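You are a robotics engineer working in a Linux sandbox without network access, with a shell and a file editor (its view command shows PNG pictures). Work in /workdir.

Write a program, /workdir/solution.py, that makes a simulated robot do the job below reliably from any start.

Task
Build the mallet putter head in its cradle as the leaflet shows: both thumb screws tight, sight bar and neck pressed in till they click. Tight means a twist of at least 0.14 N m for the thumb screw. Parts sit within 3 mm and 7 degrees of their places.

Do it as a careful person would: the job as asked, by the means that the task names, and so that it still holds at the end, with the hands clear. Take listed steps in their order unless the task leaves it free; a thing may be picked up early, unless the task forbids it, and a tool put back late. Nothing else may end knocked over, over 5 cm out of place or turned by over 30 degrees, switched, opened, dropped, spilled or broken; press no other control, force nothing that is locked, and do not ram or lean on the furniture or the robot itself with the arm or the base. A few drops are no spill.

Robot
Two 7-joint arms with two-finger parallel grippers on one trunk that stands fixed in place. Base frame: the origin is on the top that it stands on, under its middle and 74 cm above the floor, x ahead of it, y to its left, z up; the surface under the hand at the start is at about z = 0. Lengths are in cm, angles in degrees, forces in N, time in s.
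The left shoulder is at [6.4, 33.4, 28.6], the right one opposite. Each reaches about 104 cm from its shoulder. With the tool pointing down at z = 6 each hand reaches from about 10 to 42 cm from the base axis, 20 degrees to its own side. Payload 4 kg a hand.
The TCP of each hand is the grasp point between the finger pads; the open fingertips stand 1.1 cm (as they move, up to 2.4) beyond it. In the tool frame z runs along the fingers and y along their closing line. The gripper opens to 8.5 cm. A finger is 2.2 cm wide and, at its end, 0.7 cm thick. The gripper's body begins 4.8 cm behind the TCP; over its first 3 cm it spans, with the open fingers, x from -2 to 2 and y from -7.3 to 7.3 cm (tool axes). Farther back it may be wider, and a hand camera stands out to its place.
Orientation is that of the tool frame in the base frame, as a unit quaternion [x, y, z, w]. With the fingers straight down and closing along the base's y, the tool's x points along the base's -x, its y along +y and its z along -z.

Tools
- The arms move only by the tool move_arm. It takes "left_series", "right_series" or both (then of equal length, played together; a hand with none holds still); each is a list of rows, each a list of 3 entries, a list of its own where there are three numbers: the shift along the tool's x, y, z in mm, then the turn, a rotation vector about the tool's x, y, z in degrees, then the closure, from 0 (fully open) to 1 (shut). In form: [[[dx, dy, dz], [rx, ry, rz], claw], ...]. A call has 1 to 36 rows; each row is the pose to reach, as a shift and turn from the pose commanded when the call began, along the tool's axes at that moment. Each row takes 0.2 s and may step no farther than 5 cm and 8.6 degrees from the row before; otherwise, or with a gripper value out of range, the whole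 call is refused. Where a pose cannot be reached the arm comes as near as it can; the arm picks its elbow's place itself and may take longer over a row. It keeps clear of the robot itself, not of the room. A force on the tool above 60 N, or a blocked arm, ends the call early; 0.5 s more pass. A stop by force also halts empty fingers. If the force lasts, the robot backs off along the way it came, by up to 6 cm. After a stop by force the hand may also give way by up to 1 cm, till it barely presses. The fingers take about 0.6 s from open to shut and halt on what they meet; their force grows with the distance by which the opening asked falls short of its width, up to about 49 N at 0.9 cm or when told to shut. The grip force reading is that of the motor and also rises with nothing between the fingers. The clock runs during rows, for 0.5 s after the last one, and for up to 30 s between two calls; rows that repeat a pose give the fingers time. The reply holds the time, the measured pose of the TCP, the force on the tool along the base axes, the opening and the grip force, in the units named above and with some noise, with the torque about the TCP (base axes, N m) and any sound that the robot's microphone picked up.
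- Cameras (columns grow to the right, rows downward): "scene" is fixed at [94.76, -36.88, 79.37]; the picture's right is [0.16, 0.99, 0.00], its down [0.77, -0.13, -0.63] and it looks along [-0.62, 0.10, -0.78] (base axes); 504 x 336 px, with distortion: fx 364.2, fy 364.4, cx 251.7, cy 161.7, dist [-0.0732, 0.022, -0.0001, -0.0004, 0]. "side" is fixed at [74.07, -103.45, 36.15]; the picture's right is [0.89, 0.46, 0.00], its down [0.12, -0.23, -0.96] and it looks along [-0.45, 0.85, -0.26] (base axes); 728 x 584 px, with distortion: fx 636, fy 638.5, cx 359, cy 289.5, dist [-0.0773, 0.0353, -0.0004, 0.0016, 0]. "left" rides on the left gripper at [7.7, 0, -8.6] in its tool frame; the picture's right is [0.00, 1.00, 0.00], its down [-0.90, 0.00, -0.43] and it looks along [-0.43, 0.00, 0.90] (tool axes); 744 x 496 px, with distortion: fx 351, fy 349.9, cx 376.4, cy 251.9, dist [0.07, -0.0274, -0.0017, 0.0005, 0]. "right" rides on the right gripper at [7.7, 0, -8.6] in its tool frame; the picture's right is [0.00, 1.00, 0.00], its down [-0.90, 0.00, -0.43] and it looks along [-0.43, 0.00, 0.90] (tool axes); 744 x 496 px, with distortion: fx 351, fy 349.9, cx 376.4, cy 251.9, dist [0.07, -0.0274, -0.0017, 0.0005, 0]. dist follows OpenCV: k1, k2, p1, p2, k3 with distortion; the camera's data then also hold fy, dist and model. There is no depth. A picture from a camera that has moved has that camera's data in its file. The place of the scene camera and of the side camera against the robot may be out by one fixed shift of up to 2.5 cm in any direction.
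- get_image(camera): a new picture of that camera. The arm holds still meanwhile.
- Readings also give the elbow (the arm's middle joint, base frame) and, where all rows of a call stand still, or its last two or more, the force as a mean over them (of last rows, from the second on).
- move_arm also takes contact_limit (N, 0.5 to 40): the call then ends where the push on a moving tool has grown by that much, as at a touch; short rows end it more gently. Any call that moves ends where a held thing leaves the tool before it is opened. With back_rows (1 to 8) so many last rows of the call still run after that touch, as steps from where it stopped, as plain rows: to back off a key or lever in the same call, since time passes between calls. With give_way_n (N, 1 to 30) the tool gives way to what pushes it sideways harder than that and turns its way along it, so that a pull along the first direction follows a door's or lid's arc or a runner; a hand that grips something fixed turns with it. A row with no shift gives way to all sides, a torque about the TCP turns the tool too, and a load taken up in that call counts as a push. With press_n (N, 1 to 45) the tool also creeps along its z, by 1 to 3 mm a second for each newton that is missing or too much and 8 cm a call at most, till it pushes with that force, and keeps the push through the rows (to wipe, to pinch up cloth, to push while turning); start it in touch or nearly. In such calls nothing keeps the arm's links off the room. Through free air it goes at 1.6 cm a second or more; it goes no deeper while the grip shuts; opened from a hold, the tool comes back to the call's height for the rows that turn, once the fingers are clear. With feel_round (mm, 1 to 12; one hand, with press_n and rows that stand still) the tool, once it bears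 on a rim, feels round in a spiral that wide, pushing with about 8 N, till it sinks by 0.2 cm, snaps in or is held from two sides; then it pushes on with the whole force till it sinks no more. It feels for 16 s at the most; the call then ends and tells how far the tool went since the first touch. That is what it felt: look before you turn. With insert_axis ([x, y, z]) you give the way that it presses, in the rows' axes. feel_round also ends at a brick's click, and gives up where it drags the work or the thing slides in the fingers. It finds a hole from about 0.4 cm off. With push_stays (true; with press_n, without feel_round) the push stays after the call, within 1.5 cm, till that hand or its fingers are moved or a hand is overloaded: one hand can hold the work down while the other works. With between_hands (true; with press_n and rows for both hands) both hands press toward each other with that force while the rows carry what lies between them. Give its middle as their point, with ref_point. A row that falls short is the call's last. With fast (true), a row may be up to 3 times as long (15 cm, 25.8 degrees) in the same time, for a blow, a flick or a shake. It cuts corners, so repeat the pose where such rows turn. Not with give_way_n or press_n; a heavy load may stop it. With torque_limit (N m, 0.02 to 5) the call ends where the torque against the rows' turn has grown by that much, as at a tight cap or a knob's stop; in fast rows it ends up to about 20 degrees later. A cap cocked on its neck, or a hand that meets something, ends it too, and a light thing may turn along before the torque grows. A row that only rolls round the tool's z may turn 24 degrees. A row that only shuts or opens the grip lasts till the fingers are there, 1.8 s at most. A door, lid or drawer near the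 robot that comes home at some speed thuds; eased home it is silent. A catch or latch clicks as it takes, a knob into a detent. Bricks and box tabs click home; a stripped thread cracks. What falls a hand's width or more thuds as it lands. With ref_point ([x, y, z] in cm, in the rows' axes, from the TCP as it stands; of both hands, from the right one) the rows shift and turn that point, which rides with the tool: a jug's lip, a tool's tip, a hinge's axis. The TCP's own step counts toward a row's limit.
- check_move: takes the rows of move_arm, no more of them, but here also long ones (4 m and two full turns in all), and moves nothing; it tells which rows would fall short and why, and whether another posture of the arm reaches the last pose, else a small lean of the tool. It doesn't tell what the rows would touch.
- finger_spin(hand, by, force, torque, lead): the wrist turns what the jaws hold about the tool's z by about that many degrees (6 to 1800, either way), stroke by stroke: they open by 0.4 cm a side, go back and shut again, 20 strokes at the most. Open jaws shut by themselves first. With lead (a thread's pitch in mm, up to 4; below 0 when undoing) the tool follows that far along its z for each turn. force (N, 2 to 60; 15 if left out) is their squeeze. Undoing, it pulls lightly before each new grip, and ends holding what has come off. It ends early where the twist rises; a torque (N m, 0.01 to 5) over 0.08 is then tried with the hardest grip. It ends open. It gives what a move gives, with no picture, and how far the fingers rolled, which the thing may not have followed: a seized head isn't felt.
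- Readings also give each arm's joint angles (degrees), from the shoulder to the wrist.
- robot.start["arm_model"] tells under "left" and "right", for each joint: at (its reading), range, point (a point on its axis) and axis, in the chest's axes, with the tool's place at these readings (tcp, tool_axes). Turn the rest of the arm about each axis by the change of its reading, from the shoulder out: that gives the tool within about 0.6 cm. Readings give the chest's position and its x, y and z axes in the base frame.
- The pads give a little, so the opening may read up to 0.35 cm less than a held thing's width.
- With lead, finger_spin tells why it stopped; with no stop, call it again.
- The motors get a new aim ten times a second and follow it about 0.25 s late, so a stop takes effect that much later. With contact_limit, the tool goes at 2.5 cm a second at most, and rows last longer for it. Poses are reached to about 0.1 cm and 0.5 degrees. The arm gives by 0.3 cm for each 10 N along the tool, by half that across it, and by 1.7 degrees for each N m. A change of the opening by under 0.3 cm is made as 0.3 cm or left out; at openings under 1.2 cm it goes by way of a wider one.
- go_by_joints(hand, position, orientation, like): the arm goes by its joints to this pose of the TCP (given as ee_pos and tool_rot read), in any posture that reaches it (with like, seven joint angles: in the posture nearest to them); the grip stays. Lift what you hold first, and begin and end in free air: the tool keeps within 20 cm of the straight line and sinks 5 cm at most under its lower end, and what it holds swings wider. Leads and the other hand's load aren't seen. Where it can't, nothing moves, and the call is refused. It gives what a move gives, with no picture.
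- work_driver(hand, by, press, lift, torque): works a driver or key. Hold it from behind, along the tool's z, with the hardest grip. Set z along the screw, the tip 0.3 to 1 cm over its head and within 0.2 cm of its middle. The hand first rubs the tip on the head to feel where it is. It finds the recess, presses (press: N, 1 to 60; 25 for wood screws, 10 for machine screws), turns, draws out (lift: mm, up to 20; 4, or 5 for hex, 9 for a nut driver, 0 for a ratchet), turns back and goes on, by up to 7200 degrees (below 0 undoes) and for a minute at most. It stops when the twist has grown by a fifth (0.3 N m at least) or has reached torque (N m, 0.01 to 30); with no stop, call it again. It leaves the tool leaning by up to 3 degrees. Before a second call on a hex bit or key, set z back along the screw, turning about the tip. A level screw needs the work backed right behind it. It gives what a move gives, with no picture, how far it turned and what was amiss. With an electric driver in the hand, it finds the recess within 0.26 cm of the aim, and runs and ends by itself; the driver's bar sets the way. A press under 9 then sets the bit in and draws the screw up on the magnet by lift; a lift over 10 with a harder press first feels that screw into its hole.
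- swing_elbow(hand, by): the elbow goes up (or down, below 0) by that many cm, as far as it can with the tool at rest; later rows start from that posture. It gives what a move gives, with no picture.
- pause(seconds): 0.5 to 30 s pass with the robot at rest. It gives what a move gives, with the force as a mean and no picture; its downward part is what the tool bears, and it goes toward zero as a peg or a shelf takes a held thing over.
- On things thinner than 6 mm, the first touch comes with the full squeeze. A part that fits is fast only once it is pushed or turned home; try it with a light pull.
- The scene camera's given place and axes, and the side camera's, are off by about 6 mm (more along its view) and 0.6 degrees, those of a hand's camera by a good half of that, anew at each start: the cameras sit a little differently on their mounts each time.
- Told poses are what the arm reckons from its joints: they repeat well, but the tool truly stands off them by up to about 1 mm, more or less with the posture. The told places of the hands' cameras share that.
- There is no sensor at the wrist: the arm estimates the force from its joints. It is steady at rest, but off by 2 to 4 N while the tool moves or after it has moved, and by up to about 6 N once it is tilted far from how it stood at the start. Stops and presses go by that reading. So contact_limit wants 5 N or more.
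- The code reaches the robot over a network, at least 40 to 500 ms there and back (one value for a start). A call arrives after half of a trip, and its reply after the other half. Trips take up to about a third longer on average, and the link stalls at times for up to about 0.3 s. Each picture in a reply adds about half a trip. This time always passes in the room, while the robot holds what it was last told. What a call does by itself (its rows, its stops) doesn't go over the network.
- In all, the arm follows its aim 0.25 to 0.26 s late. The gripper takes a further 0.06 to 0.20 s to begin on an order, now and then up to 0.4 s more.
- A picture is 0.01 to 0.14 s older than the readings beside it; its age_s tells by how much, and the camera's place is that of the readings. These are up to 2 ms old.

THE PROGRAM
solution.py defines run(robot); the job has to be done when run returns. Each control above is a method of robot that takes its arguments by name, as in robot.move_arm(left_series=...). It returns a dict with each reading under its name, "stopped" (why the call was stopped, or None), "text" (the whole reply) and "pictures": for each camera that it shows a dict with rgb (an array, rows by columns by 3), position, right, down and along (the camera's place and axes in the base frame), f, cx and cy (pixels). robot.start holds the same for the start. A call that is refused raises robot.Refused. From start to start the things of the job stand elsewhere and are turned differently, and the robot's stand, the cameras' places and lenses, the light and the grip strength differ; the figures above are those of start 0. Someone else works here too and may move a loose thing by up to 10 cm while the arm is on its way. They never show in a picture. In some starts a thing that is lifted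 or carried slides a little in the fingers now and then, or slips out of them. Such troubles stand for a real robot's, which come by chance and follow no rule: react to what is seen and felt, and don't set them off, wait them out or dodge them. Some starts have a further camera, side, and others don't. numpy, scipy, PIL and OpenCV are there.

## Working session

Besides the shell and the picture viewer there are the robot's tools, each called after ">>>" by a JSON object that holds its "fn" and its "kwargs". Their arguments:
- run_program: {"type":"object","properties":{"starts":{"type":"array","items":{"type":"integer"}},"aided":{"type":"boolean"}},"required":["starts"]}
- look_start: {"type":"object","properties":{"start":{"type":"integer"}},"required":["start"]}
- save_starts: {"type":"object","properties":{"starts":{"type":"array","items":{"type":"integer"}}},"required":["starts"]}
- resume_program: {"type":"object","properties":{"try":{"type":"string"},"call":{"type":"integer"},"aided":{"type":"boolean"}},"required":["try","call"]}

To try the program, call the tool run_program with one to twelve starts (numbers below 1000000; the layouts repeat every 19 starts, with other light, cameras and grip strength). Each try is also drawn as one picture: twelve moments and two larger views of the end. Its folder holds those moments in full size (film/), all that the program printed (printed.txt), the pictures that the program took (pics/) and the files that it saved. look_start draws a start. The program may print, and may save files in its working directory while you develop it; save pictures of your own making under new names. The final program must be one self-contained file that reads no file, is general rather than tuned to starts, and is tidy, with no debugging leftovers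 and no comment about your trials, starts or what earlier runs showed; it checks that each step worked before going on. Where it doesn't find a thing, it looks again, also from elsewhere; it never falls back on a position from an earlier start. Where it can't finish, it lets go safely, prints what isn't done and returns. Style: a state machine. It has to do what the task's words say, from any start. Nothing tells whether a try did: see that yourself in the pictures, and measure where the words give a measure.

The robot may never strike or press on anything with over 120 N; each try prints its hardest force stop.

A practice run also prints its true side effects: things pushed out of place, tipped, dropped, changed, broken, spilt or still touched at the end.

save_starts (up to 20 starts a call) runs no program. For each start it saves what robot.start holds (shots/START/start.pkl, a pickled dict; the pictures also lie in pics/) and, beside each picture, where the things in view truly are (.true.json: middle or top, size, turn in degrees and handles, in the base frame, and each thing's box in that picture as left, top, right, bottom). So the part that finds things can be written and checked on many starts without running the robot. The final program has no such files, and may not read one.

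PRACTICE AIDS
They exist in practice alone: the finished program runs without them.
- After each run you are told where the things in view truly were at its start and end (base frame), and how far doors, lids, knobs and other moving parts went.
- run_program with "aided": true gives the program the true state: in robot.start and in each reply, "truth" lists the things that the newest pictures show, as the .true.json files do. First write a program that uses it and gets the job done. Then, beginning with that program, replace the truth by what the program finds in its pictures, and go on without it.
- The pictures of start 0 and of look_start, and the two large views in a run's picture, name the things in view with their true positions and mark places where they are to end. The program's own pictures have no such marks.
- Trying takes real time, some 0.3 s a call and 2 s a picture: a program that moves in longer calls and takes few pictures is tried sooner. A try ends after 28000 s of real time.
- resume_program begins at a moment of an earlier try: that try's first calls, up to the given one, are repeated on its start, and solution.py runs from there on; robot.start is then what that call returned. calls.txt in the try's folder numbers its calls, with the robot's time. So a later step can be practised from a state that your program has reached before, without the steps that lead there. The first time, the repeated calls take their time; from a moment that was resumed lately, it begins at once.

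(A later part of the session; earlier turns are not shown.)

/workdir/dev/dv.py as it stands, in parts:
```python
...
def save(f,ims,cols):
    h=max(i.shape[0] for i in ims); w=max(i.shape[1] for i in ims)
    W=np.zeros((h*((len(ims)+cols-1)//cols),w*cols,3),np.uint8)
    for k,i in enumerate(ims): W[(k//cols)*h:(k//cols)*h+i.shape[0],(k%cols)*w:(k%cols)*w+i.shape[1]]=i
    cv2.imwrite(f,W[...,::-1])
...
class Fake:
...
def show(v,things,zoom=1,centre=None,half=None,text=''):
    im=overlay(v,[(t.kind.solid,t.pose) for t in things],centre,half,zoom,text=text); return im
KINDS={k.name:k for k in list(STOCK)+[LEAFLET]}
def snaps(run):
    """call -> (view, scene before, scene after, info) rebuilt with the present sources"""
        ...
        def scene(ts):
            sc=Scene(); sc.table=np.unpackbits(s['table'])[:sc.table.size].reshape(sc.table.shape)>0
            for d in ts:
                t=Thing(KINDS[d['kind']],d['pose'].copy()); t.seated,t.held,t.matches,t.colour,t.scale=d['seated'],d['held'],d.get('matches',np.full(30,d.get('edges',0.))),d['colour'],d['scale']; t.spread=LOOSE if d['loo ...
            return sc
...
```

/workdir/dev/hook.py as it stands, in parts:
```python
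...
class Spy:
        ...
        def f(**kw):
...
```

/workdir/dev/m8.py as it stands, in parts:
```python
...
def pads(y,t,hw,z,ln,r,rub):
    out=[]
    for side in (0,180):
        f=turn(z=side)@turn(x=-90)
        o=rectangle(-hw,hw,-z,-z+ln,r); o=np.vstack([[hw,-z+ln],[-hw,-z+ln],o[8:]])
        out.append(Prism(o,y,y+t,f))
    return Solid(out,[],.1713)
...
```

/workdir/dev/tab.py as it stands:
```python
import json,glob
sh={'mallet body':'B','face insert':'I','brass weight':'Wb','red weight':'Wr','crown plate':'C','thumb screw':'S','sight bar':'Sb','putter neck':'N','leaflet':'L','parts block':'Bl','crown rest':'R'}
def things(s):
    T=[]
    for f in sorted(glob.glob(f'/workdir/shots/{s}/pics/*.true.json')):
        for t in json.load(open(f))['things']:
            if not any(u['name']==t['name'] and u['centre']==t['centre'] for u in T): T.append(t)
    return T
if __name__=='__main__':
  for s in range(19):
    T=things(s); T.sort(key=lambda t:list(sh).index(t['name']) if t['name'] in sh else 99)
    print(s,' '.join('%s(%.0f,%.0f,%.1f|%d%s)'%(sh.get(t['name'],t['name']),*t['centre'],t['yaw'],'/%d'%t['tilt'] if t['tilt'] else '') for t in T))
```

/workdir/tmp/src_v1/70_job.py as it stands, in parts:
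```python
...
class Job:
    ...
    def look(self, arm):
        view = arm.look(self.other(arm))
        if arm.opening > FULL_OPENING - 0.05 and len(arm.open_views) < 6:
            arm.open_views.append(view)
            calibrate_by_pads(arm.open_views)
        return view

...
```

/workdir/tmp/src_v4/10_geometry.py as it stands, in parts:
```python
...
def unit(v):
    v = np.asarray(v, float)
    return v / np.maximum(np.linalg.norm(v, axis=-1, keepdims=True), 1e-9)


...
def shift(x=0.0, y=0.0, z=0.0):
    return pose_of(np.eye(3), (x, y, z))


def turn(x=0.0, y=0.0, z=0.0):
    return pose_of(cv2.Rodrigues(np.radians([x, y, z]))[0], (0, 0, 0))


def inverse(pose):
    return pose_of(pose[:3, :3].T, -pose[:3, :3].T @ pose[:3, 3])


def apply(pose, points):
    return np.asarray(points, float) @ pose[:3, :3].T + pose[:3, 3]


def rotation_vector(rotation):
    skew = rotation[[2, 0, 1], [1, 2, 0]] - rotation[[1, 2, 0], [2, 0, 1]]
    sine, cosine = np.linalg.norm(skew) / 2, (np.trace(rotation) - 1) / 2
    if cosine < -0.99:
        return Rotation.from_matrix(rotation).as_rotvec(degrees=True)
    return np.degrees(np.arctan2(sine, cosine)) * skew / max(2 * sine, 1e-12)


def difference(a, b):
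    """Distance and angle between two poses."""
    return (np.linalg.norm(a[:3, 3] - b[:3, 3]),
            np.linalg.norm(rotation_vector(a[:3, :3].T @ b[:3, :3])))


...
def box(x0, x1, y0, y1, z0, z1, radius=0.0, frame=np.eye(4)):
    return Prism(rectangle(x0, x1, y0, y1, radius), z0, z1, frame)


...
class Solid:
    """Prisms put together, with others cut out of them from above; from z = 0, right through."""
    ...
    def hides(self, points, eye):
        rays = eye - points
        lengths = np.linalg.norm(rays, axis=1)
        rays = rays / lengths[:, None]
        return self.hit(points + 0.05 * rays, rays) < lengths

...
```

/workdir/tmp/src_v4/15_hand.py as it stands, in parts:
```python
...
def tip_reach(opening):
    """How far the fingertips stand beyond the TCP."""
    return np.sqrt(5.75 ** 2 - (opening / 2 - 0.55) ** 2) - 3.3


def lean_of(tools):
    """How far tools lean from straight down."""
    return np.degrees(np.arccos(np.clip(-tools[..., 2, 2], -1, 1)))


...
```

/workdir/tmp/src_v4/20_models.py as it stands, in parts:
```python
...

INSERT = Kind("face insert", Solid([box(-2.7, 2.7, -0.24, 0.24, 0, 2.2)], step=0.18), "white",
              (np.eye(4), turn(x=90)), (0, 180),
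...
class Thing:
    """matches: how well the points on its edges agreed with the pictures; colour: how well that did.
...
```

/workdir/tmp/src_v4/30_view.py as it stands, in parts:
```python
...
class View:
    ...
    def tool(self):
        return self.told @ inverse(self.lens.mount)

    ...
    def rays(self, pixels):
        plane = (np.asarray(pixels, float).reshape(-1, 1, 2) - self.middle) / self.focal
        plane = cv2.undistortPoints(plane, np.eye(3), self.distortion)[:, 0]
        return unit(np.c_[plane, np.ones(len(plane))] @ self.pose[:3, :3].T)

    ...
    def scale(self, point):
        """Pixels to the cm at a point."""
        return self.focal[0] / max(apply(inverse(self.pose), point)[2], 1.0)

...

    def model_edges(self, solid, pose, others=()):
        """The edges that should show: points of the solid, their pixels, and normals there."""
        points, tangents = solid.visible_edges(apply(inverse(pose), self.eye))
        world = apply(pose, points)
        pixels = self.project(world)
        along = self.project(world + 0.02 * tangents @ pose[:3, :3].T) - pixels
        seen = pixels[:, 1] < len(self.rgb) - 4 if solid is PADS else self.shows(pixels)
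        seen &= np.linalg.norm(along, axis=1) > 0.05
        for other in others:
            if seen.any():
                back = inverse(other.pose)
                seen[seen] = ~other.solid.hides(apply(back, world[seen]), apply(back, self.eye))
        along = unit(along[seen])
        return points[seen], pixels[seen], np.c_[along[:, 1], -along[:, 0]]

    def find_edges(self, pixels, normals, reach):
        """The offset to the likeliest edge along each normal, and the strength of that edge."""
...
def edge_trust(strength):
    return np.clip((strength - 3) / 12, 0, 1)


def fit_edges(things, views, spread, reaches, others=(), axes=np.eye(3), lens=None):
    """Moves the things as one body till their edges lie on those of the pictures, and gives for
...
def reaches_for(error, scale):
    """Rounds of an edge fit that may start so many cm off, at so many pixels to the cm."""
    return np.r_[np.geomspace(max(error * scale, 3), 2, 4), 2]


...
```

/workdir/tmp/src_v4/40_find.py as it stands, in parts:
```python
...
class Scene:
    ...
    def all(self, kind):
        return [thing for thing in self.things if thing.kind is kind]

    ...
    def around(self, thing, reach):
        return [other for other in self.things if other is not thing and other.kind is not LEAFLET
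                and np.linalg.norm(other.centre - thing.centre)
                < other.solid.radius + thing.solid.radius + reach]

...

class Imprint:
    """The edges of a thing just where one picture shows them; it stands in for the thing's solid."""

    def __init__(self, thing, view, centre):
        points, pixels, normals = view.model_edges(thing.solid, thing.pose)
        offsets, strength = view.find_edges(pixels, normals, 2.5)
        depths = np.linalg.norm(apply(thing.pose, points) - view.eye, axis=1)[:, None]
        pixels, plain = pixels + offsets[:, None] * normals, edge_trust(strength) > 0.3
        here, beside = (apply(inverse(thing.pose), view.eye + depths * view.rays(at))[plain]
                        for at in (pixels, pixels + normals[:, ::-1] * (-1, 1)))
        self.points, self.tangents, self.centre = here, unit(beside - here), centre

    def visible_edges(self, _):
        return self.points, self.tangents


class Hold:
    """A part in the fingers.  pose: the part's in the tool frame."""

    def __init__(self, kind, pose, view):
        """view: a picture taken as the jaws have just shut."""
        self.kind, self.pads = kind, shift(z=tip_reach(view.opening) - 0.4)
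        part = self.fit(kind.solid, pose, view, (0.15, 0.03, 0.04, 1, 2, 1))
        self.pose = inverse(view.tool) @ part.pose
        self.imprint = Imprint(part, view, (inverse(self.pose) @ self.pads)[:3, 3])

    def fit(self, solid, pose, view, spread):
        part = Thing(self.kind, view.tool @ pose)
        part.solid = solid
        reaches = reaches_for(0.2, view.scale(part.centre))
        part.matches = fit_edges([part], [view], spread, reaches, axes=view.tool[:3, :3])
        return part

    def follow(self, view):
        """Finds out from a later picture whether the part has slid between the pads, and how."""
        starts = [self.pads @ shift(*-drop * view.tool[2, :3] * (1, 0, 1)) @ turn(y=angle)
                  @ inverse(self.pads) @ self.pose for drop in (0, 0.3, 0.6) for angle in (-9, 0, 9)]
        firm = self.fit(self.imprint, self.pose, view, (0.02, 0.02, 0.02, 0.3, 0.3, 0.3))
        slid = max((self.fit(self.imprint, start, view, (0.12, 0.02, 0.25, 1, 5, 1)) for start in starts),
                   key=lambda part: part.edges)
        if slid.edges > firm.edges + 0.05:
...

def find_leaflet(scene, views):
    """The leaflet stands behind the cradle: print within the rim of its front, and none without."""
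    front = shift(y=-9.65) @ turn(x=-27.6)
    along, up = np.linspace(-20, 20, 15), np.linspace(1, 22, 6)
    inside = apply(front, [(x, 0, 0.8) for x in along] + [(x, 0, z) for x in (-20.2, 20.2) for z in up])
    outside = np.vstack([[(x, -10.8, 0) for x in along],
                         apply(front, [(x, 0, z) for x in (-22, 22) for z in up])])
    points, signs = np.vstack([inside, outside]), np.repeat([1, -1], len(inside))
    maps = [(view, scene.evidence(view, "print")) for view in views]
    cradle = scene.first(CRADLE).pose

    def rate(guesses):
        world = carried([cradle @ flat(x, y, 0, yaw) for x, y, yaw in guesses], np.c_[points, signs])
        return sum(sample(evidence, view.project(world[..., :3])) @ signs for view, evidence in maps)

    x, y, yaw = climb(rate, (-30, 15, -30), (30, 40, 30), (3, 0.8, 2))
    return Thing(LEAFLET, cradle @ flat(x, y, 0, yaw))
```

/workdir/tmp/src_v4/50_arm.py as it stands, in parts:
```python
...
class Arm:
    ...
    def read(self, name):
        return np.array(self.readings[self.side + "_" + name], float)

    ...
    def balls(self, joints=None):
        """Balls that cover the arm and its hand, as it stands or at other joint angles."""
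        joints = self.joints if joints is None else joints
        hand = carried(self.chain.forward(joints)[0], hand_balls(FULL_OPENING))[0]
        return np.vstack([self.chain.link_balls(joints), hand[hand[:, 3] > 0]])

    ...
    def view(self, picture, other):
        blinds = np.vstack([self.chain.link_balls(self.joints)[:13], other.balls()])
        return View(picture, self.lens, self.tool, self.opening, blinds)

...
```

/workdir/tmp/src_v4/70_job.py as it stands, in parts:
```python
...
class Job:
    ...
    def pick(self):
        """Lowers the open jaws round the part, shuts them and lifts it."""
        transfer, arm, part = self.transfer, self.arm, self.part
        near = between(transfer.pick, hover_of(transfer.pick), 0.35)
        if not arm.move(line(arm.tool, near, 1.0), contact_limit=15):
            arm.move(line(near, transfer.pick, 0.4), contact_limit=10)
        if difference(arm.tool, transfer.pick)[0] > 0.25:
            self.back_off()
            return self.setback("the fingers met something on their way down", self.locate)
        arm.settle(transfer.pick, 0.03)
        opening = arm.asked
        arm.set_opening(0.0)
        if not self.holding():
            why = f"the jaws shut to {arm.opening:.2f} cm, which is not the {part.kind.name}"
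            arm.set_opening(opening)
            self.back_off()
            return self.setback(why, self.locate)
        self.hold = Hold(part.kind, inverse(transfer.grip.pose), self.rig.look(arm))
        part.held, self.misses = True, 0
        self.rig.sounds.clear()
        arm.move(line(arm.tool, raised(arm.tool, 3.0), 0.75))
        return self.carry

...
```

```bash
cd /workdir && cut -c1-230 runs/012_start26/trace.txt | head -120
```

```text
SURVEY t=0
   #7 pic
   #12 pic
INSPECT t=15
   #17 pic
   fit anchor cradle 0.83 (-0.02 +0.02 -0.04|-0.0 -0.0 +0.1)
    cradle [30.56 -29.94 -0.04|y-89.9 t0.0] 0.83/0.86 s8 
    leaflet [58.00 -20.59 -0.01|y-77.6 t0.0] 0.00/0.00 s0 
    parts block [31.12 -55.82 -0.04|y-90.9 t0.0] 0.85/0.83 s10 
    mallet body [12.87 -16.76 -0.01|y-54.4 t0.0] 0.82/0.89 s8 
    crown plate [32.52 8.37 0.82|y148.0 t7.9] 0.77/0.87 s10 LOOSE
    crown rest [27.65 0.88 0.01|y73.0 t0.0] 0.75/0.94 s9 
    face insert [35.20 -50.90 0.16|y-90.8 t0.0] 0.93/0.81 s10 
    red weight [30.68 -27.68 0.80|y9.7 t0.0] 0.80/0.88 s15 
    thumb screw [20.07 -34.58 -0.00|y5.3 t0.0] 0.80/0.81 s12 
    red weight [41.33 -52.08 -0.01|y-0.3 t0.0] 0.79/0.85 s9 
    thumb screw [13.61 -34.52 -0.00|y-2.7 t0.0] 0.77/0.82 s7 
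    brass weight [25.35 -27.60 1.60|y4.4 t0.0] 0.83/0.94 s14 
    putter neck [38.06 -42.03 0.63|y-95.8 t90.0] 0.46/0.91 s16 
    brass weight [25.01 -31.44 1.60|y5.5 t0.0] 0.79/0.91 s14 
    missing ['sight bar']
CHOOSE t=25
SEARCH t=25
   #22 pic
    missing ['sight bar']
CHOOSE t=32
SEARCH t=32
   #27 pic
CHOOSE t=41
LOCATE t=41
   #36 pic
    red weight [30.61 -27.76 0.80|y0.4 t0.0] 0.75/0.87 s18 
PLAN t=64
    left w1.8 seat=False cost 3.7 n1 pick [ 66. -68.   3.   0.  -0. 113.] place [ 61. -55.   3.   0.   0. 100.] [40.85 -17.05 0.00|y-135.0 t0.0]
APPROACH t=64
   #43 pic
PICK t=78
   #44 move_arm {'contact_limit': 15} z5.46 F [-1.4, -1.2, 1.0] o 3.81  
   #45 move_arm {'contact_limit': 10} z3.43 F [-1.6, -1.6, -0.1] o 3.81  
   #50 pic
CARRY t=87
ALIGN t=89
   #55 pic
   follow n51 firm 0.73 slid 0.75 (-0.00 -0.00 +0.00|+0.0 +0.0 +0.0)
    place z 2.59
LOWER t=89
   #56 move_arm {'contact_limit': 10} z2.99 F [0.4, -1.1, 0.2] o 1.8  
   #60 move_arm {'contact_limit': 8} z2.64 F [0.7, -0.5, 1.7] o 1.8  
RELEASE t=95
CHOOSE t=97
LOCATE t=97
   #67 pic
    brass weight [25.27 -27.67 1.60|y-1.3 t0.0] 0.76/0.71 s18 
PLAN t=111
    left w1.8 seat=False cost 3.6 n1 pick [ 64. -72.   4.   0.   0. -64.] place [ 54. -53.   3.   0.   0. -82.] [38.75 -10.05 0.00|y45.0 t0.0]
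APPROACH t=111
   #72 pic
PICK t=119
   #73 move_arm {'contact_limit': 15} z6.18 F [1.0, -1.5, -0.6] o 3.84  
   #74 move_arm {'contact_limit': 10} z4.18 F [0.6, -1.7, -1.4] o 3.84  
   #79 pic
CARRY t=129
ALIGN t=132
   #84 pic
   follow n58 firm 0.91 slid 0.91 (-0.00 +0.00 +0.00|+0.0 +0.0 +0.0)
    place z 2.59
LOWER t=132
   #85 move_arm {'contact_limit': 10} z2.93 F [-2.2, -0.1, -1.1] o 1.77  
   #89 move_arm {'contact_limit': 8} z2.54 F [-0.9, -0.6, -1.0] o 1.77  
RELEASE t=137
CHOOSE t=140
LOCATE t=140
   #94 pic
    brass weight [24.88 -31.54 1.60|y-2.3 t0.0] 0.68/0.71 s18 
PLAN t=146
    left w1.8 seat=False cost 4.2 n1 pick [ 67. -74.   4.   0.  -0. -94.] place [  55.  -61.    3.    0.    0. -104.] [32.80 -14.60 0.00|y15.0 t0.0]
APPROACH t=146
   #99 pic
PICK t=154
   #100 move_arm {'contact_limit': 15} z6.25 F [-0.3, 1.7, -1.1] o 3.77  
   #101 move_arm {'contact_limit': 10} z4.23 F [-0.1, 1.0, -0.8] o 3.77  
   #106 pic
CARRY t=164
ALIGN t=166
   #111 pic
   follow n59 firm 0.92 slid 0.94 (-0.00 +0.00 +0.00|+0.0 +0.0 +0.0)
    place z 2.58
LOWER t=166
   #112 move_arm {'contact_limit': 10} z2.95 F [0.6, -2.9, -2.4] o 1.8  
   #116 move_arm {'contact_limit': 8} z2.56 F [-1.3, -1.7, -0.7] o 1.8  
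RELEASE t=172
CHOOSE t=174
LOCATE t=174
   #121 pic
    mallet body [12.79 -16.76 -0.05|y-54.5 t0.0] 0.84/0.94 s14 
PLAN t=178
    left w4.4 seat=True cost 1.7 n1 pick [ 47. -84.   3.  -0.  -0. -60.] place [  64.  -68.    4.    0.   -0. -112.] [30.56 -29.94 0.76|y-89.9 t0.0]
APPROACH t=178
   #126 pic
PICK t=181
   #127 move_arm {'contact_limit': 15} z5.25 F [-0.9, -2.2, -0.4] o 6.43  
   #128 move_arm {'contact_limit': 10} z3.01 F [-1.5, -0.7, -1.3] o 6.43  
   #133 pic
CARRY t=192
ALIGN t=194
   #138 pic
   follow n398 firm 0.82 slid 0.82 (+0.00 +0.00 +0.00|+0.0 +0.0 +0.0)
   fit anchor cradle 0.75 (-0.03 -0.07 -0.00|-0.0 +0.0 -0.1)
    place z 3.92
LOWER t=194
   #139 move_arm {'contact_limit': 10} z5.05 F [-1.5, -1.1, -2.7] o 4.39  
   #143 move_arm {'contact_limit': 8} z3.92 F [0.7, -0.7, -1.0] o 4.39  
RELEASE t=201
CHECK t=203
   #148 pic
   fit anchor cradle 0.79 (+0.03 -0.02 +0.02|+0.0 +0.0 -0.0)
   seat mallet body 0.81/0.30 (+0.02 -0.04 -0.02|-0.0 -0.0 +0.5)
>> Done: mallet body into the cradle
CHOOSE t=204
LOCATE t=204
```

```bash
cd /workdir && sed -n 120,190p runs/012_start26/trace.txt | cut -c1-260; grep -h follow runs/012_start*/trace.txt | awk '{print $2,$4,$6,$7,$8,$9,$10,$11}' | grep -v '+0.0 +0.0)' 
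```

```text
LOCATE t=204
   #155 pic
    face insert [35.13 -50.86 0.15|y-91.1 t0.0] 0.72/0.90 s18 
PLAN t=218
    right w0.5 seat=True cost 6.3 n1 pick [ 29.  -2.   4. -30.  -1.  91.] place [ 28.  45.   5. -21.  21.  46.] [25.85 -30.08 1.17|y-89.6 t0.0]
APPROACH t=218
   #160 pic
PICK t=224
   #161 move_arm {'contact_limit': 15} z6.32 F [1.2, -0.3, 1.6] o 2.52  
   #162 move_arm {'contact_limit': 10} z4.27 F [0.4, 0.6, 3.2] o 2.52  
   #167 pic
CARRY t=233
ALIGN t=236
   #172 pic
   follow n18 firm 0.87 slid 0.94 (+0.15 -0.00 +0.32|-0.1 +9.9 -0.1)
   fit anchor cradle 0.84 (-0.05 +0.02 -0.03|+0.0 -0.0 +0.1)
   fit anchor mallet body 0.87 (-0.01 -0.00 -0.00|+0.0 +0.0 -0.0)
    place z 5.47
LOWER t=236
   #173 move_arm {'contact_limit': 10} z8.02 F [1.3, 0.0, 1.8] o 0.44  
   #177 move_arm {'contact_limit': 8} z6.29 F [0.2, 1.1, 2.9] o 0.44 STOP stopped in row 13 (right hand): the force on the tool changed by as much as was asked; the commanded pose now lies on the row's line, as far along as the tool got
   #178 move_arm {'press_n': 12, 'feel_round': 3} z5.90 F [0.8, 0.2, 2.4] o 0.48 STOP the right tool went since the first touch: [0.22, 0.2, -0.38] stopped in row 3 (right hand): it sank and bears again, or is held from two sides; the commanded pose is now the
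RELEASE t=255
CHECK t=258
   #183 pic
   fit anchor cradle 0.63 (+0.09 +0.07 +0.02|+0.0 -0.0 -0.0)
   fit anchor mallet body 0.77 (+0.07 +0.00 -0.00|+0.0 -0.0 -1.1)
   seat face insert 0.34/-0.01 (-0.02 +0.00 -0.00|-0.0 -0.0 +0.0)
   #186 pic
   fit anchor cradle 0.76 (-0.01 +0.01 -0.07|-0.0 +0.0 -0.3)
   fit anchor mallet body 0.81 (+0.01 +0.00 -0.00|-0.0 -0.0 -0.1)
   seat face insert 0.40/-0.06 (+0.02 +0.01 -0.00|-0.0 +0.1 +0.2)
>> face insert into its slot: the face insert is not in its seat
CHOOSE t=264
SEARCH t=264
   #189 pic
    missing ['face insert']
CHOOSE t=267
SEARCH t=267
   #196 pic
    missing ['face insert']
CHOOSE t=277
SEARCH t=277
   #201 pic
    missing ['face insert']
CHOOSE t=283
SEARCH t=283
   #206 swing_elbow {'hand': 'right', 'by': 30} z23.24 F [0.1, -1.0, 2.8] o 8.53  
   #207 pic
    missing ['face insert']
CHOOSE t=292
SEARCH t=292
   #214 pic
CHOOSE t=303
LOCATE t=303
   #217 swing_elbow {'hand': 'right', 'by': 30} z9.49 F [-0.4, 0.0, 1.8] o 8.53  
   #218 pic
    face insert [1.68 -35.92 0.00|y134.7 t0.0] 0.52/0.64 s0 
PLAN t=312
    right w5.4 seat=False cost 14.4 n2 pick [  28. -137.    3.   -2.   45.    2.] place [49. 51.  3.  5. 45. -6.] [20.55 -11.45 0.00|y135.0 t0.0]
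APPROACH t=312
   #222 check right hand would fall short: row 1 (row 1: the arm would meet the robot's body; short by 2.0 cm and 0.0 degrees; another posture of the arm reaches the last pose)
>> face insert into its slot: the hand cannot get to the face insert like this
PLAN t=316
    right w5.4 seat=False cost 16.9 n2 pick [  33. -137.    2.   -2.   60. -178.] place [ 34.   3.   2.  45.  40. 132.] [20.55 -11.45 0.00|y-135.0 t0.0]
APPROACH t=316
   #229 pic
>> face insert into its slot: the face insert does not lie as it did
LOCATE t=326
   #232 swing_elbow {'hand': 'right', 'by': 30} z9.36 F [0.0, -0.3, 1.4] o 8.53  
   #233 pic
n18 0.87 0.94 (+0.15 -0.00 +0.32|-0.1 +9.9 -0.1)
n28 0.60 0.69 (-0.01 -0.00 +0.55|-0.1 +9.8 -0.3)
n21 0.69 0.77 (-0.02 +0.00 -0.02|+0.0 -0.4 -0.0)
```

```bash
cd /workdir && sleep 200; cat tmp/sn1.txt tmp/sn2.txt; ls -la tmp/snap_012*
```

```text
012_start24 85 views; replayed to 553 of 554
-rw-r--r-- 1 agent agent 19489203 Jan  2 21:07 tmp/snap_012_start24.pk
-rw-r--r-- 1 agent agent 10108766 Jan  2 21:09 tmp/snap_012_start26.pk
```

```bash
cd /workdir && export OMP_NUM_THREADS=1 OPENBLAS_NUM_THREADS=1 && cat > dev/f0.py <<'E'
"""list holds in snapshots: (pick call, align calls, kind)"""
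import sys; sys.path.insert(0,'/workdir/dev')
from dv import *
def holds(run):
    S,get=snaps(run); out=[]
    for c,s in S.items():
        if s['state']=='pick':
            out.append(dict(run=run,pick=c,aligns=[],kind=KINDS[s['before'][s['part']]['kind']],get=get,S=S))
        elif s['state']=='align' and out: out[-1]['aligns'].append(c)
    return [h for h in out if h['aligns']]
if __name__=='__main__':
    ims=[]
    for run in sys.argv[2:]:
        for h in holds(run):
            if h['kind'] is not globals()[sys.argv[1]]: continue
            pose=h['S'][h['aligns'][0]].get('held')
            for c in [h['pick']]+h['aligns'][:1]:
                v,sc,_=h['get'](c)
                if pose is None: continue
                t=Thing(h['kind'],v.tool@pose); im=show(v,[t],3,t.centre,(55,75)); ims.append(im)
                print(run,c,np.round(pose[:3,3],2),np.round(rotation_vector(pose[:3,:3]),1))
    save('tmp/x.png',ims,4)
E
python3 dev/f0.py INSERT 012_start26 012_start24 011_start27 010_start30
```

```text
012_start26 167 [ 1.12 -0.    4.2 ] [  -0.1 -149.9   -0.3]
012_start26 172 [ 1.12 -0.    4.2 ] [  -0.1 -149.9   -0.3]
012_start24 81 [-0.04 -0.    3.99] [  -0.1 -179.6    0.1]
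012_start24 86 [-0.04 -0.    3.99] [  -0.1 -179.6    0.1]
011_start27 73 [ 0.02 -0.    3.99] [  0.2 179.4   0.2]
011_start27 78 [ 0.02 -0.    3.99] [  0.2 179.4   0.2]
```

View /workdir/tmp/x.png

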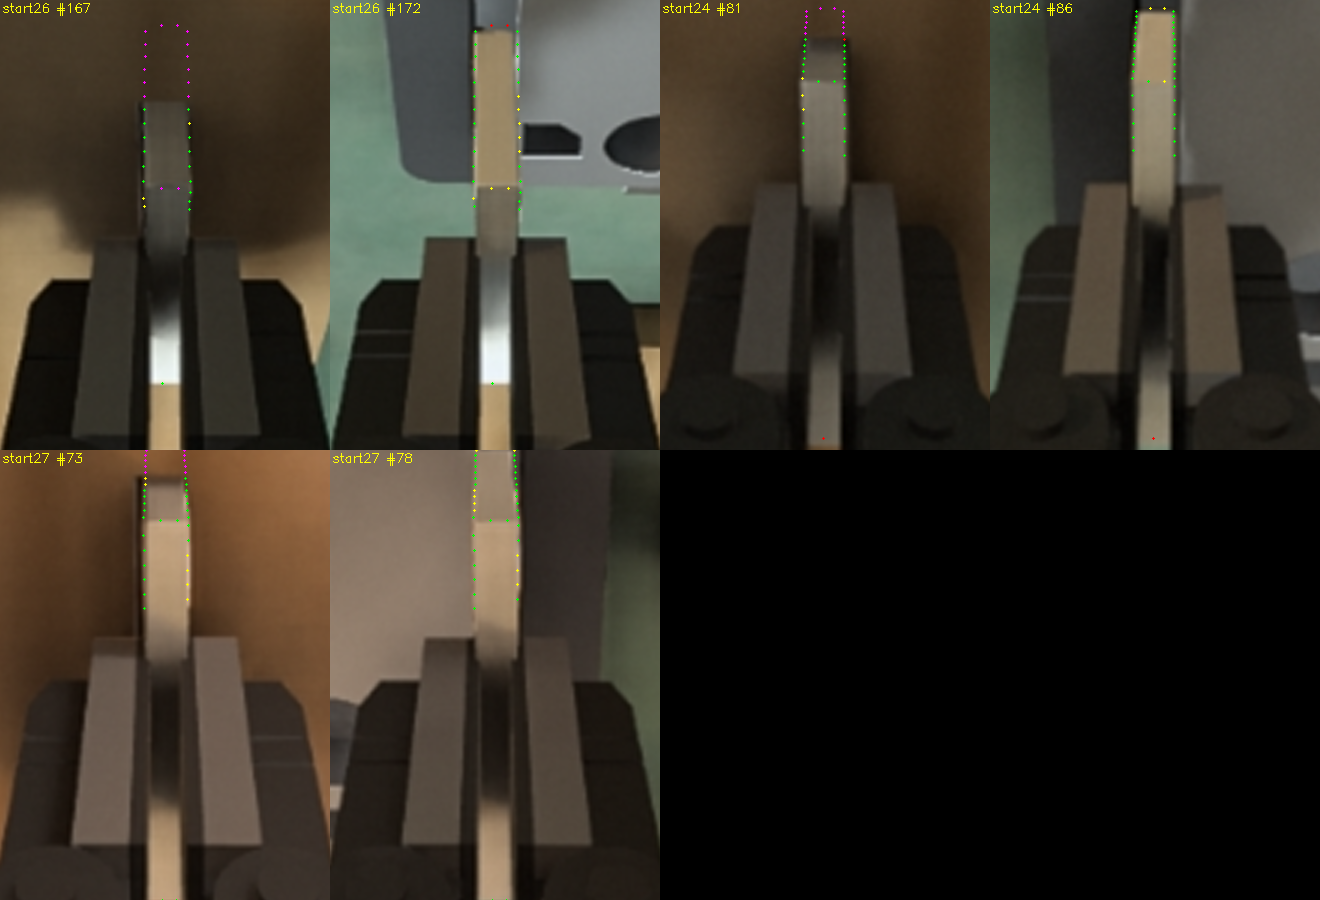

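```bash
cd /workdir && export OMP_NUM_THREADS=1 OPENBLAS_NUM_THREADS=1 && python3 dev/slide.py 009_start23 009_start30 010_start23 010_start30 011_start27 012_start22 012_start24 012_start26 | cut -c1-260; cat tmp/sn1.txt; grep -n "follow" runs/012_start27/trace.txt runs/012_start30/trace.txt runs/012_start22/trace.txt runs/012_start24/trace.txt | awk '{print $1,$3,$5,$7}' | sed 's/runs.012_start//; s/.trace.txt//' | tr '\n' ';'
```

```text
009_start23 crown plate #153(0.0 0.0 0.0|0) #155(-0.2 -0.0 0.6|4) #158(-0.2 -0.1 0.5|1) last #162
009_start23 holds 7
009_start30 holds 1
010_start23 brass weight #88(0.0 0.0 0.0|0) #92(-0.1 -0.1 -0.1|6) #96(-0.1 -0.0 -0.2|3) last #97
010_start23 holds 4
010_start30 red weight #171(0.0 0.0 0.0|0) #180(-0.0 0.0 -0.1|7) last #180
010_start30 red weight #195(0.0 0.0 0.0|0) #204(0.1 0.0 -0.1|3) last #204
010_start30 holds 14
011_start27 brass weight #172(0.0 0.0 0.0|0) #176(-0.0 -0.1 -0.0|6) last #183
011_start27 holds 9
012_start22 holds 14
012_start24 crown rest #296(0.0 0.0 0.0|0) #298(0.1 0.4 3.0|0) last #299
012_start24 holds 13
012_start26 face insert #166(0.0 0.0 0.0|0) #177(-0.2 0.1 -0.1|0) last #178
012_start26 holds 5
27:37: n342 0.91 0.91;27:64: n31 0.88 0.92;27:93: n34 0.99 0.99;27:145: n58 0.91 0.91;27:166: n36 0.81 0.82;27:197: n40 0.86 0.86;27:219: n61 0.91 0.91;27:240: n35 1.00 1.00;27:284: n38 0.82 0.84;27:306: n62 0.92 0.92;27:327: n34 0.97 0.95;27:358: n317 0.73 0.75;27:388: n10 0.75 0.79;27:411: n29 0.81 0.83;27:463: n10 1.00 1.00;27:472: n10 1.00 1.00;27:560: n35 0.99 0.99;27:606: n187 0.96 0.96;27:651: n89 0.65 0.70;27:673: n101 0.62 0.65;30:37: n371 0.80 0.80;30:78: n28 0.60 0.69;30:134: n55 0.70 0.72;30:155: n37 0.78 0.78;30:184: n36 0.93 0.93;30:213: n32 0.80 0.80;30:242: n33 0.91 0.93;30:271: n333 0.81 0.81;30:300: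 n26 0.88 0.85;30:345: n38 0.81 0.85;30:390: n192 0.92 0.97;30:435: n21 0.69 0.77;30:458: n86 0.65 0.65;30:467: n86 0.65 0.66;22:38: n59 0.95 0.96;22:59: n391 0.75 0.75;22:87: n28 0.88 0.92;22:117: n35 0.93 0.94;22:146: n38 0.99 0.99;22:175: n35 0.88 0.89;22:222: n31 0.91 0.91;22:251: n324 0.83 0.83;22:281: n32 0.98 1.00;22:329: n33 0.92 0.92;22:375: n203 0.94 0.94;22:420: n104 0.64 0.64;22:441: n93 0.56 0.57;22:464: n88 0.71 0.74;22:473: n88 0.67 0.69;24:39: n365 0.87 0.87;24:79: n28 0.87 0.88;24:113: n36 0.90 0.91;24:143: n35 0.79 0.78;24:173: n33 0.93 0.93;24:204: n31 0.95 0.95;24:239: n279 0.95 0.95;24:281: n323 0.88 0.89;24:290: n323 0.88 0.89;24:321: n12 0.79 0.81;24:344: n44 0.91 0.91;24:389: n29 0.83 0.83;24:434: n193 0.92 0.92;24:480: n80 0.55 0.55;/workdir/dev/slide.py:20: RuntimeWarning: invalid value encountered in arccos
  t=min(ts,key=lambda t:np.linalg.norm(t['centre']-p-2*M[:,2])); lean=np.degrees(np.arccos(-M[2,2]))
```

```bash
cd /workdir && export OMP_NUM_THREADS=1 OPENBLAS_NUM_THREADS=1 && cat tmp/sn1.txt; cat > dev/f1.py <<'E'
"""bench for Hold.follow: python3 dev/f1.py RUN.."""
import sys; sys.path.insert(0,'/workdir/dev')
from f0 import *
import dv, collections
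from tab import sh
R=collections.defaultdict(list)
only=os.environ.get('ONLY')
for run in sys.argv[1:]:
    for h in holds(run):
        pose=h['S'][h['aligns'][0]].get('held'); kind=h['kind']
        if pose is None or (only and kind is not globals()[only]): continue
        v0,sc0,_=h['get'](h['pick']); v1,_,_=h['get'](h['aligns'][0])
        part=sc0.things[h['S'][h['pick']]['part']]
        try: hold=Hold(kind,pose,v0,sc0.around(part,0.5))
        except TypeError: hold=Hold(kind,pose,v0)
        base=hold.pose.copy(); down=-v1.tool[2,:3]*(1,0,1); errs=[]
        def err():
            a,b=v1.tool@hold.pose,v1.tool@base
            c=kind.balls[:,:3]; low=c[np.argsort(apply(b,c)[:,2])[:max(4,len(c)//5)]]
            return np.linalg.norm((apply(a,low)-apply(b,low)).mean(0)[:2]),difference(a,b)[1]
        for drop,ang in((0,0),(0,6),(0,-6),(.3,6),(.3,-6),(.4,0),(0,3),(0,-3)):
            hold.pose=inverse(hold.pads@shift(*drop*down)@turn(y=ang)@inverse(hold.pads))@base; hold.follow(v1); errs.append(err())
        errs=np.array(errs); R[sh[kind.name]].append(errs)
        if os.environ.get('V') or errs[0,0]>.03 or errs[0,1]>1 or errs[1:6,0].max()>.12: print(run[4:],h['pick'],sh[kind.name],'n%d'%len(hold.imprint.points),' '.join('%.2f/%.0f'%tuple(e) for e in errs))
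for k,a in R.items():
    a=np.array(a); print(k,len(a),'none: max %.2f/%.1f'%tuple(a[:,0].max(0)),' big: med %.2f/%.1f p90 %.2f/%.1f'%(*np.median(a[:,1:6],(0,1)),*np.percentile(a[:,1:6],90,(0,1))),' small: med %.2f/%.1f'%tuple(np.median(a[:,6:],(0,1))))
E
time python3 dev/f1.py 011_start27 012_start22 012_start24 012_start26
```

```text
start27 173 Wb n33 0.09/8 0.17/14 0.15/11 0.00/4 0.03/6 0.07/8 0.05/6 0.12/10Traceback (most recent call last):
  File "/workdir/dev/f1.py", line 9, in <module>
    for h in holds(run):
             ~~~~~^^^^^
  File "/workdir/dev/f0.py", line 5, in holds
    S,get=snaps(run); out=[]
          ~~~~~^^^^^
  File "/workdir/dev/dv.py", line 128, in snaps
    log=pickle.load(open(glob.glob(f'/workdir/runs/{run}*/log.pk')[0],'rb')); S=pickle.load(open(f'/workdir/tmp/snap_{run}.pk','rb'))
                                                                                            ~~~~^^^^^^^^^^^^^^^^^^^^^^^^^^^^^^^^^^^^
FileNotFoundError: [Errno 2] No such file or directory: '/workdir/tmp/snap_012_start22.pk'

real	0m3.749s
user	0m3.545s
sys	0m0.135s
```

```bash
cd /workdir && export OMP_NUM_THREADS=1 OPENBLAS_NUM_THREADS=1 && sleep 120; cat tmp/sn1.txt; time python3 dev/f1.py 011_start27 012_start22 012_start24 012_start26
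```

```text
012_start26 44 views; replayed to 291 of 292
012_start22 85 views; replayed to 582 of 583
start27 173 Wb n33 0.09/8 0.17/14 0.15/11 0.00/4 0.03/6 0.07/8 0.05/6 0.12/10
start22 99 I n29 0.00/0 0.15/3 0.01/1 0.08/4 0.01/1 0.04/0 0.01/1 0.10/3
start24 81 I n28 0.00/0 0.19/6 0.20/6 0.20/7 0.16/5 0.19/8 0.10/3 0.43/11
start26 167 I n18 0.36/10 0.26/6 0.59/16 0.23/6 0.52/16 0.01/1 0.13/3 0.13/3
B 4 none: max 0.00/0.0  big: med 0.00/0.1 p90 0.01/0.1  small: med 0.00/0.1
I 4 none: max 0.36/9.8  big: med 0.11/3.3 p90 0.29/9.0  small: med 0.10/3.0
Wb 12 none: max 0.09/8.2  big: med 0.03/0.2 p90 0.06/6.0  small: med 0.03/0.3
Wr 5 none: max 0.00/0.0  big: med 0.02/0.2 p90 0.05/0.6  small: med 0.01/0.3
C 3 none: max 0.00/0.0  big: med 0.00/0.1 p90 0.01/0.2  small: med 0.00/0.1
S 5 none: max 0.00/0.0  big: med 0.02/0.3 p90 0.07/0.7  small: med 0.02/0.3
Sb 2 none: max 0.00/0.0  big: med 0.01/0.6 p90 0.01/0.7  small: med 0.01/0.6
N 4 none: max 0.00/0.0  big: med 0.03/0.5 p90 0.07/1.4  small: med 0.03/0.8
real	0m18.222s
user	0m17.769s
sys	0m0.194s
```

```bash
cd /workdir && export OMP_NUM_THREADS=1 OPENBLAS_NUM_THREADS=1 && python3 - <<'E'
import re
p='src/40_find.py'; s=open(p).read()
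a=s.index('class Imprint:'); b=s.index('def find_leaflet')
s=s[:a]+'''class Imprint:
    """The edges of a thing just where one picture shows them, and where it does not, as the model
    has them.  It stands in for the thing's solid."""

    def __init__(self, thing, view, others, centre):
        points, pixels, normals = view.model_edges(thing.solid, thing.pose)
        offsets, strength = view.find_edges(pixels, normals, 2.5)
        world = apply(thing.pose, points)
        plain = (edge_trust(strength) > 0.3) & ~view.hidden(world, others)
        pixels = pixels + (plain * offsets)[:, None] * normals
        depths = np.linalg.norm(world - view.eye, axis=1)[:, None]
        here, beside = (apply(inverse(thing.pose), view.eye + depths * view.rays(at))
                        for at in (pixels, pixels + normals[:, ::-1] * (-1, 1)))
        self.points, self.tangents, self.centre = here, unit(beside - here), centre

    def visible_edges(self, _):
        return self.points, self.tangents


class Hold:
    """A part in the fingers.  pose: the part's in the tool frame."""

    def __init__(self, kind, pose, view, others):
        """view: a picture taken as the jaws have just shut.  others: things that may hide the part."""
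        self.kind, self.pads = kind, shift(z=tip_reach(view.opening) - 0.4)
        part = self.fit(kind.solid, pose, view, (0.15, 0.03, 0.04, 1, 2, 1), others)
        self.pose = inverse(view.tool) @ part.pose
        self.imprint = Imprint(part, view, others, (inverse(self.pose) @ self.pads)[:3, 3])

    def fit(self, solid, pose, view, spread, others=()):
        part = Thing(self.kind, view.tool @ pose)
        part.solid = solid
        fit_edges([part], [view], spread, reaches_for(0.2, view.scale(part.centre)), others, view.tool[:3, :3])
        return part

    def support(self, part, view):
        """How many points of the imprint the picture bears out at the part's pose, less a doubt
        about a long slide.  Edges that run along the pads tell little about that."""
        _, pixels, normals = view.model_edges(self.imprint, part.pose)
        if len(pixels) == 0:
            return -np.inf
        offsets, strength = view.find_edges(pixels, normals, 2)
        distance, angle = difference(inverse(self.pose) @ self.pads, inverse(part.pose) @ view.tool @ self.pads)
        matches = edge_trust(strength) / (1 + offsets ** 4)
        return matches @ (0.15 + np.abs(normals[:, 1])) - (distance / 0.4) ** 2 - (angle / 8) ** 2

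    def follow(self, view):
        """Finds out from a later picture whether the part has slid between the pads, and how."""
        starts = [self.pads @ shift(*-drop * view.tool[2, :3] * (1, 0, 1)) @ turn(y=angle)
                  @ inverse(self.pads) @ self.pose for drop in (0, 0.3, 0.6) for angle in (-9, -4, 0, 4, 9)]
        firm = self.support(self.fit(self.imprint, self.pose, view, (0.02, 0.02, 0.02, 0.3, 0.3, 0.3)), view)
        slid = max((self.fit(self.imprint, start, view, (0.12, 0.02, 0.25, 1, 5, 1)) for start in starts),
                   key=lambda part: self.support(part, view))
        if self.support(slid, view) > 1.05 * firm + 2:
            self.pose = inverse(view.tool) @ slid.pose


'''+s[b:]
open(p,'w').write(s)
p='src/30_view.py'; s=open(p).read()
s=s.replace('''        seen &= np.linalg.norm(along, axis=1) > 0.05
        for other in others:
            if seen.any():
                back = inverse(other.pose)
                seen[seen] = ~other.solid.hides(apply(back, world[seen]), apply(back, self.eye))
        along''','''        seen &= np.linalg.norm(along, axis=1) > 0.05
        seen[seen] = ~self.hidden(world[seen], others)
        along''')
s=s.replace('''    def model_edges(self''','''    def hidden(self, points, things):
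        hidden = np.zeros(len(points), bool)
        for thing in things:
            back = inverse(thing.pose)
            if not hidden.all():
                hidden[~hidden] = thing.solid.hides(apply(back, points[~hidden]), apply(back, self.eye))
        return hidden

    def model_edges(self''')
open(p,'w').write(s)
p='src/20_models.py'; s=open(p).read()
s=s.replace('Solid([box(-2.7, 2.7, -0.24, 0.24, 0, 2.2)], step=0.18)','Solid([box(-2.7, 2.7, -0.24, 0.24, 0, 2.2)], step=0.1)')
open(p,'w').write(s)
p='src/70_job.py'; s=open(p).read()
s=s.replace('Hold(part.kind, inverse(transfer.grip.pose), self.rig.look(arm))','Hold(part.kind, inverse(transfer.grip.pose), self.rig.look(arm), self.scene.around(part, 0.0))')
open(p,'w').write(s)
E
time python3 dev/f1.py 011_start27 012_start22 012_start24 012_start26
```

```text
start24 81 I n79 0.12/1 0.07/0 0.08/0 0.08/0 0.09/1 0.12/1 0.09/1 0.07/0
start24 516 N n114 0.10/2 0.11/2 0.11/2 0.07/2 0.06/2 0.08/2 0.11/2 0.11/2
start26 167 I n67 0.00/0 0.16/3 0.16/3 0.15/3 0.15/3 0.15/3 0.16/3 0.03/0
B 4 none: max 0.00/0.0  big: med 0.00/0.1 p90 0.01/0.1  small: med 0.00/0.1
I 4 none: max 0.12/0.7  big: med 0.05/0.8 p90 0.15/2.9  small: med 0.05/0.5
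Wb 12 none: max 0.02/0.3  big: med 0.02/0.3 p90 0.05/6.0  small: med 0.02/0.4
Wr 5 none: max 0.00/0.0  big: med 0.02/0.3 p90 0.05/0.5  small: med 0.01/0.4
C 3 none: max 0.00/0.0  big: med 0.00/0.1 p90 0.01/0.2  small: med 0.00/0.1
S 5 none: max 0.00/0.0  big: med 0.02/0.3 p90 0.05/0.5  small: med 0.02/0.3
Sb 2 none: max 0.00/0.0  big: med 0.01/0.6 p90 0.01/0.7  small: med 0.01/0.5
N 4 none: max 0.10/2.0  big: med 0.05/0.9 p90 0.08/2.1  small: med 0.05/0.7
real	0m30.975s
user	0m30.598s
sys	0m0.138s
```

```bash
cd /workdir && export OMP_NUM_THREADS=1 OPENBLAS_NUM_THREADS=1 && cat > dev/f2.py <<'E'
import sys; sys.path.insert(0,'/workdir/dev')
from f0 import *
ims=[]
for run in sys.argv[2:]:
    for h in holds(run):
        kind=h['kind']
        if kind is not globals()[sys.argv[1]]: continue
        pose=h['S'][h['aligns'][0]].get('held')
        for c in [h['pick'],h['aligns'][0]]:
            v,sc,_=h['get'](c); pts,px,n=v.model_edges(kind.solid,v.tool@pose); off,st=v.find_edges(px,n,4); m=np.abs(n[:,1])>.8
            key=np.round(pts[:,[0,2]],1); out=[]
            for k in np.unique(key[m],axis=0):
                q=m&(key==k).all(1); out.append('%s %+.1f(%d)'%(k,np.median(off[q]*n[q,1]),np.median(st[q])))
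            print(run,c,'lean %.0f'%lean_of(v.tool),' '.join(out))
            if c!=h['pick']: ims.append(show(v,[],5,apply(v.tool@pose,pts[m][np.argmin(px[m,1])]),(30,30)))
        print([ (u.get('size'),u.get('centre')) for u in v.truth or [] if u['name']==kind.name])
save('tmp/x.png',ims,4)
E
python3 dev/f2.py INSERT 011_start27 012_start22 012_start24 012_start26
```

```text
011_start27 73 lean 0 [-2.7  0. ] +1.1(1) [-2.7  2.2] -0.0(21) [2.7 2.2] +0.1(44)
011_start27 78 lean 0 [-2.7  0. ] +0.5(41) [-2.7  2.2] +0.2(15) [2.7 2.2] +0.1(43)
[([5.4, 0.5, 2.2], [25.8, -10.1, 6.6])]
012_start22 99 lean 0 [-2.7  0. ] -0.5(1) [-2.7  2.2] -0.0(16) [2.7 2.2] +0.1(33)
012_start22 104 lean 0 [-2.7  0. ] +0.8(62) [-2.7  2.2] +0.5(10) [2.7 2.2] +2.0(65)
[([5.4, 0.5, 2.2], [25.6, -10.2, 6.5])]
012_start24 81 lean 0 [-2.7  0. ] +0.4(1) [-2.7  2.2] -0.0(20) [2.7 2.2] +2.2(22)
012_start24 86 lean 0 [-2.7  0. ] +1.3(68) [-2.7  2.2] +0.8(7) [2.7 2.2] +2.2(12)
[([5.4, 0.5, 2.2], [25.3, -17.2, 6.6])]
012_start26 167 lean 30 [-2.7  0. ] +0.4(1) [-2.7  2.2] -1.1(7) [2.7 2.2] -0.0(54)
012_start26 172 lean 30 [-2.7  0. ] +1.7(29) [-2.7  2.2] -0.9(26) [2.7 2.2] -0.0(55)
[([5.4, 0.5, 2.2], [25.7, -30.1, 6.5])]
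```

View /workdir/tmp/x.png

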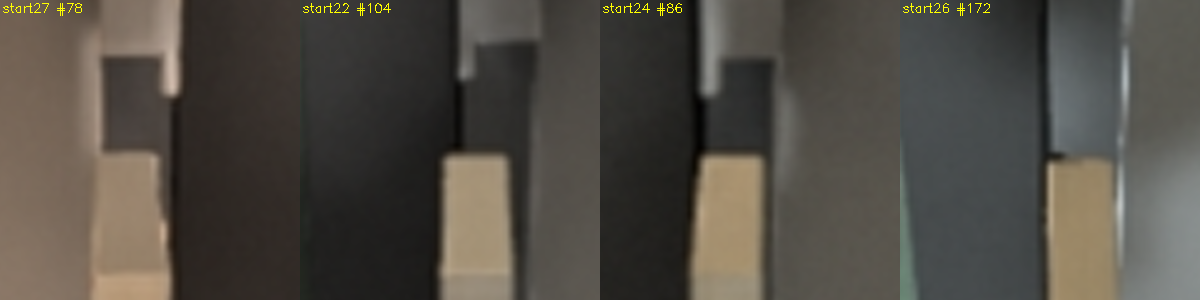

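```bash
cd /workdir && export OMP_NUM_THREADS=1 OPENBLAS_NUM_THREADS=1 && sed -i 's|offsets, strength = view.find_edges(pixels, normals, 2)$|offsets, strength = view.find_edges(pixels, normals, 3)|; s|matches = edge_trust(strength) / (1 + offsets \*\* 4)|matches = edge_trust(strength) / (1 + (offsets / 1.6) ** 4)|' src/40_find.py && grep -n "1.6) \*\* 4\|normals, 3)" src/40_find.py; python3 dev/f1.py 011_start27 012_start22 012_start24 012_start26; ONLY=INSERT V=1 python3 dev/f1.py 011_start27 012_start22 012_start24 012_start26
```

```text
409:        offsets, strength = view.find_edges(pixels, normals, 3)
411:        matches = edge_trust(strength) / (1 + (offsets / 1.6) ** 4)
start24 81 I n79 0.00/0 0.07/0 0.08/0 0.08/0 0.18/6 0.12/1 0.09/1 0.07/0
start24 516 N n114 0.10/2 0.11/2 0.11/2 0.07/2 0.06/2 0.08/2 0.11/2 0.11/2
start26 167 I n67 0.00/0 0.16/3 0.16/3 0.16/4 0.15/3 0.15/3 0.16/3 0.03/0
B 4 none: max 0.00/0.0  big: med 0.00/0.1 p90 0.01/0.1  small: med 0.00/0.1
I 4 none: max 0.00/0.0  big: med 0.05/0.8 p90 0.16/3.4  small: med 0.06/0.5
Wb 12 none: max 0.02/0.3  big: med 0.03/0.4 p90 0.06/6.0  small: med 0.03/0.5
Wr 5 none: max 0.00/0.0  big: med 0.03/0.4 p90 0.05/0.7  small: med 0.02/0.4
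C 3 none: max 0.00/0.0  big: med 0.00/0.1 p90 0.01/0.2  small: med 0.00/0.1
S 5 none: max 0.00/0.0  big: med 0.02/0.3 p90 0.05/0.5  small: med 0.03/0.4
Sb 2 none: max 0.00/0.0  big: med 0.01/0.6 p90 0.01/0.7  small: med 0.04/1.8
N 4 none: max 0.10/2.0  big: med 0.05/0.9 p90 0.08/2.0  small: med 0.05/0.8
start27 73 I n79 0.00/0 0.03/0 0.02/0 0.02/0 0.02/0 0.02/0 0.04/0 0.02/0
start22 99 I n77 0.00/0 0.03/1 0.03/1 0.03/1 0.03/1 0.03/1 0.10/3 0.03/1
start24 81 I n79 0.00/0 0.07/0 0.08/0 0.08/0 0.18/6 0.12/1 0.09/1 0.07/0
start26 167 I n67 0.00/0 0.16/3 0.16/3 0.16/4 0.15/3 0.15/3 0.16/3 0.03/0
I 4 none: max 0.00/0.0  big: med 0.05/0.8 p90 0.16/3.4  small: med 0.06/0.5
```

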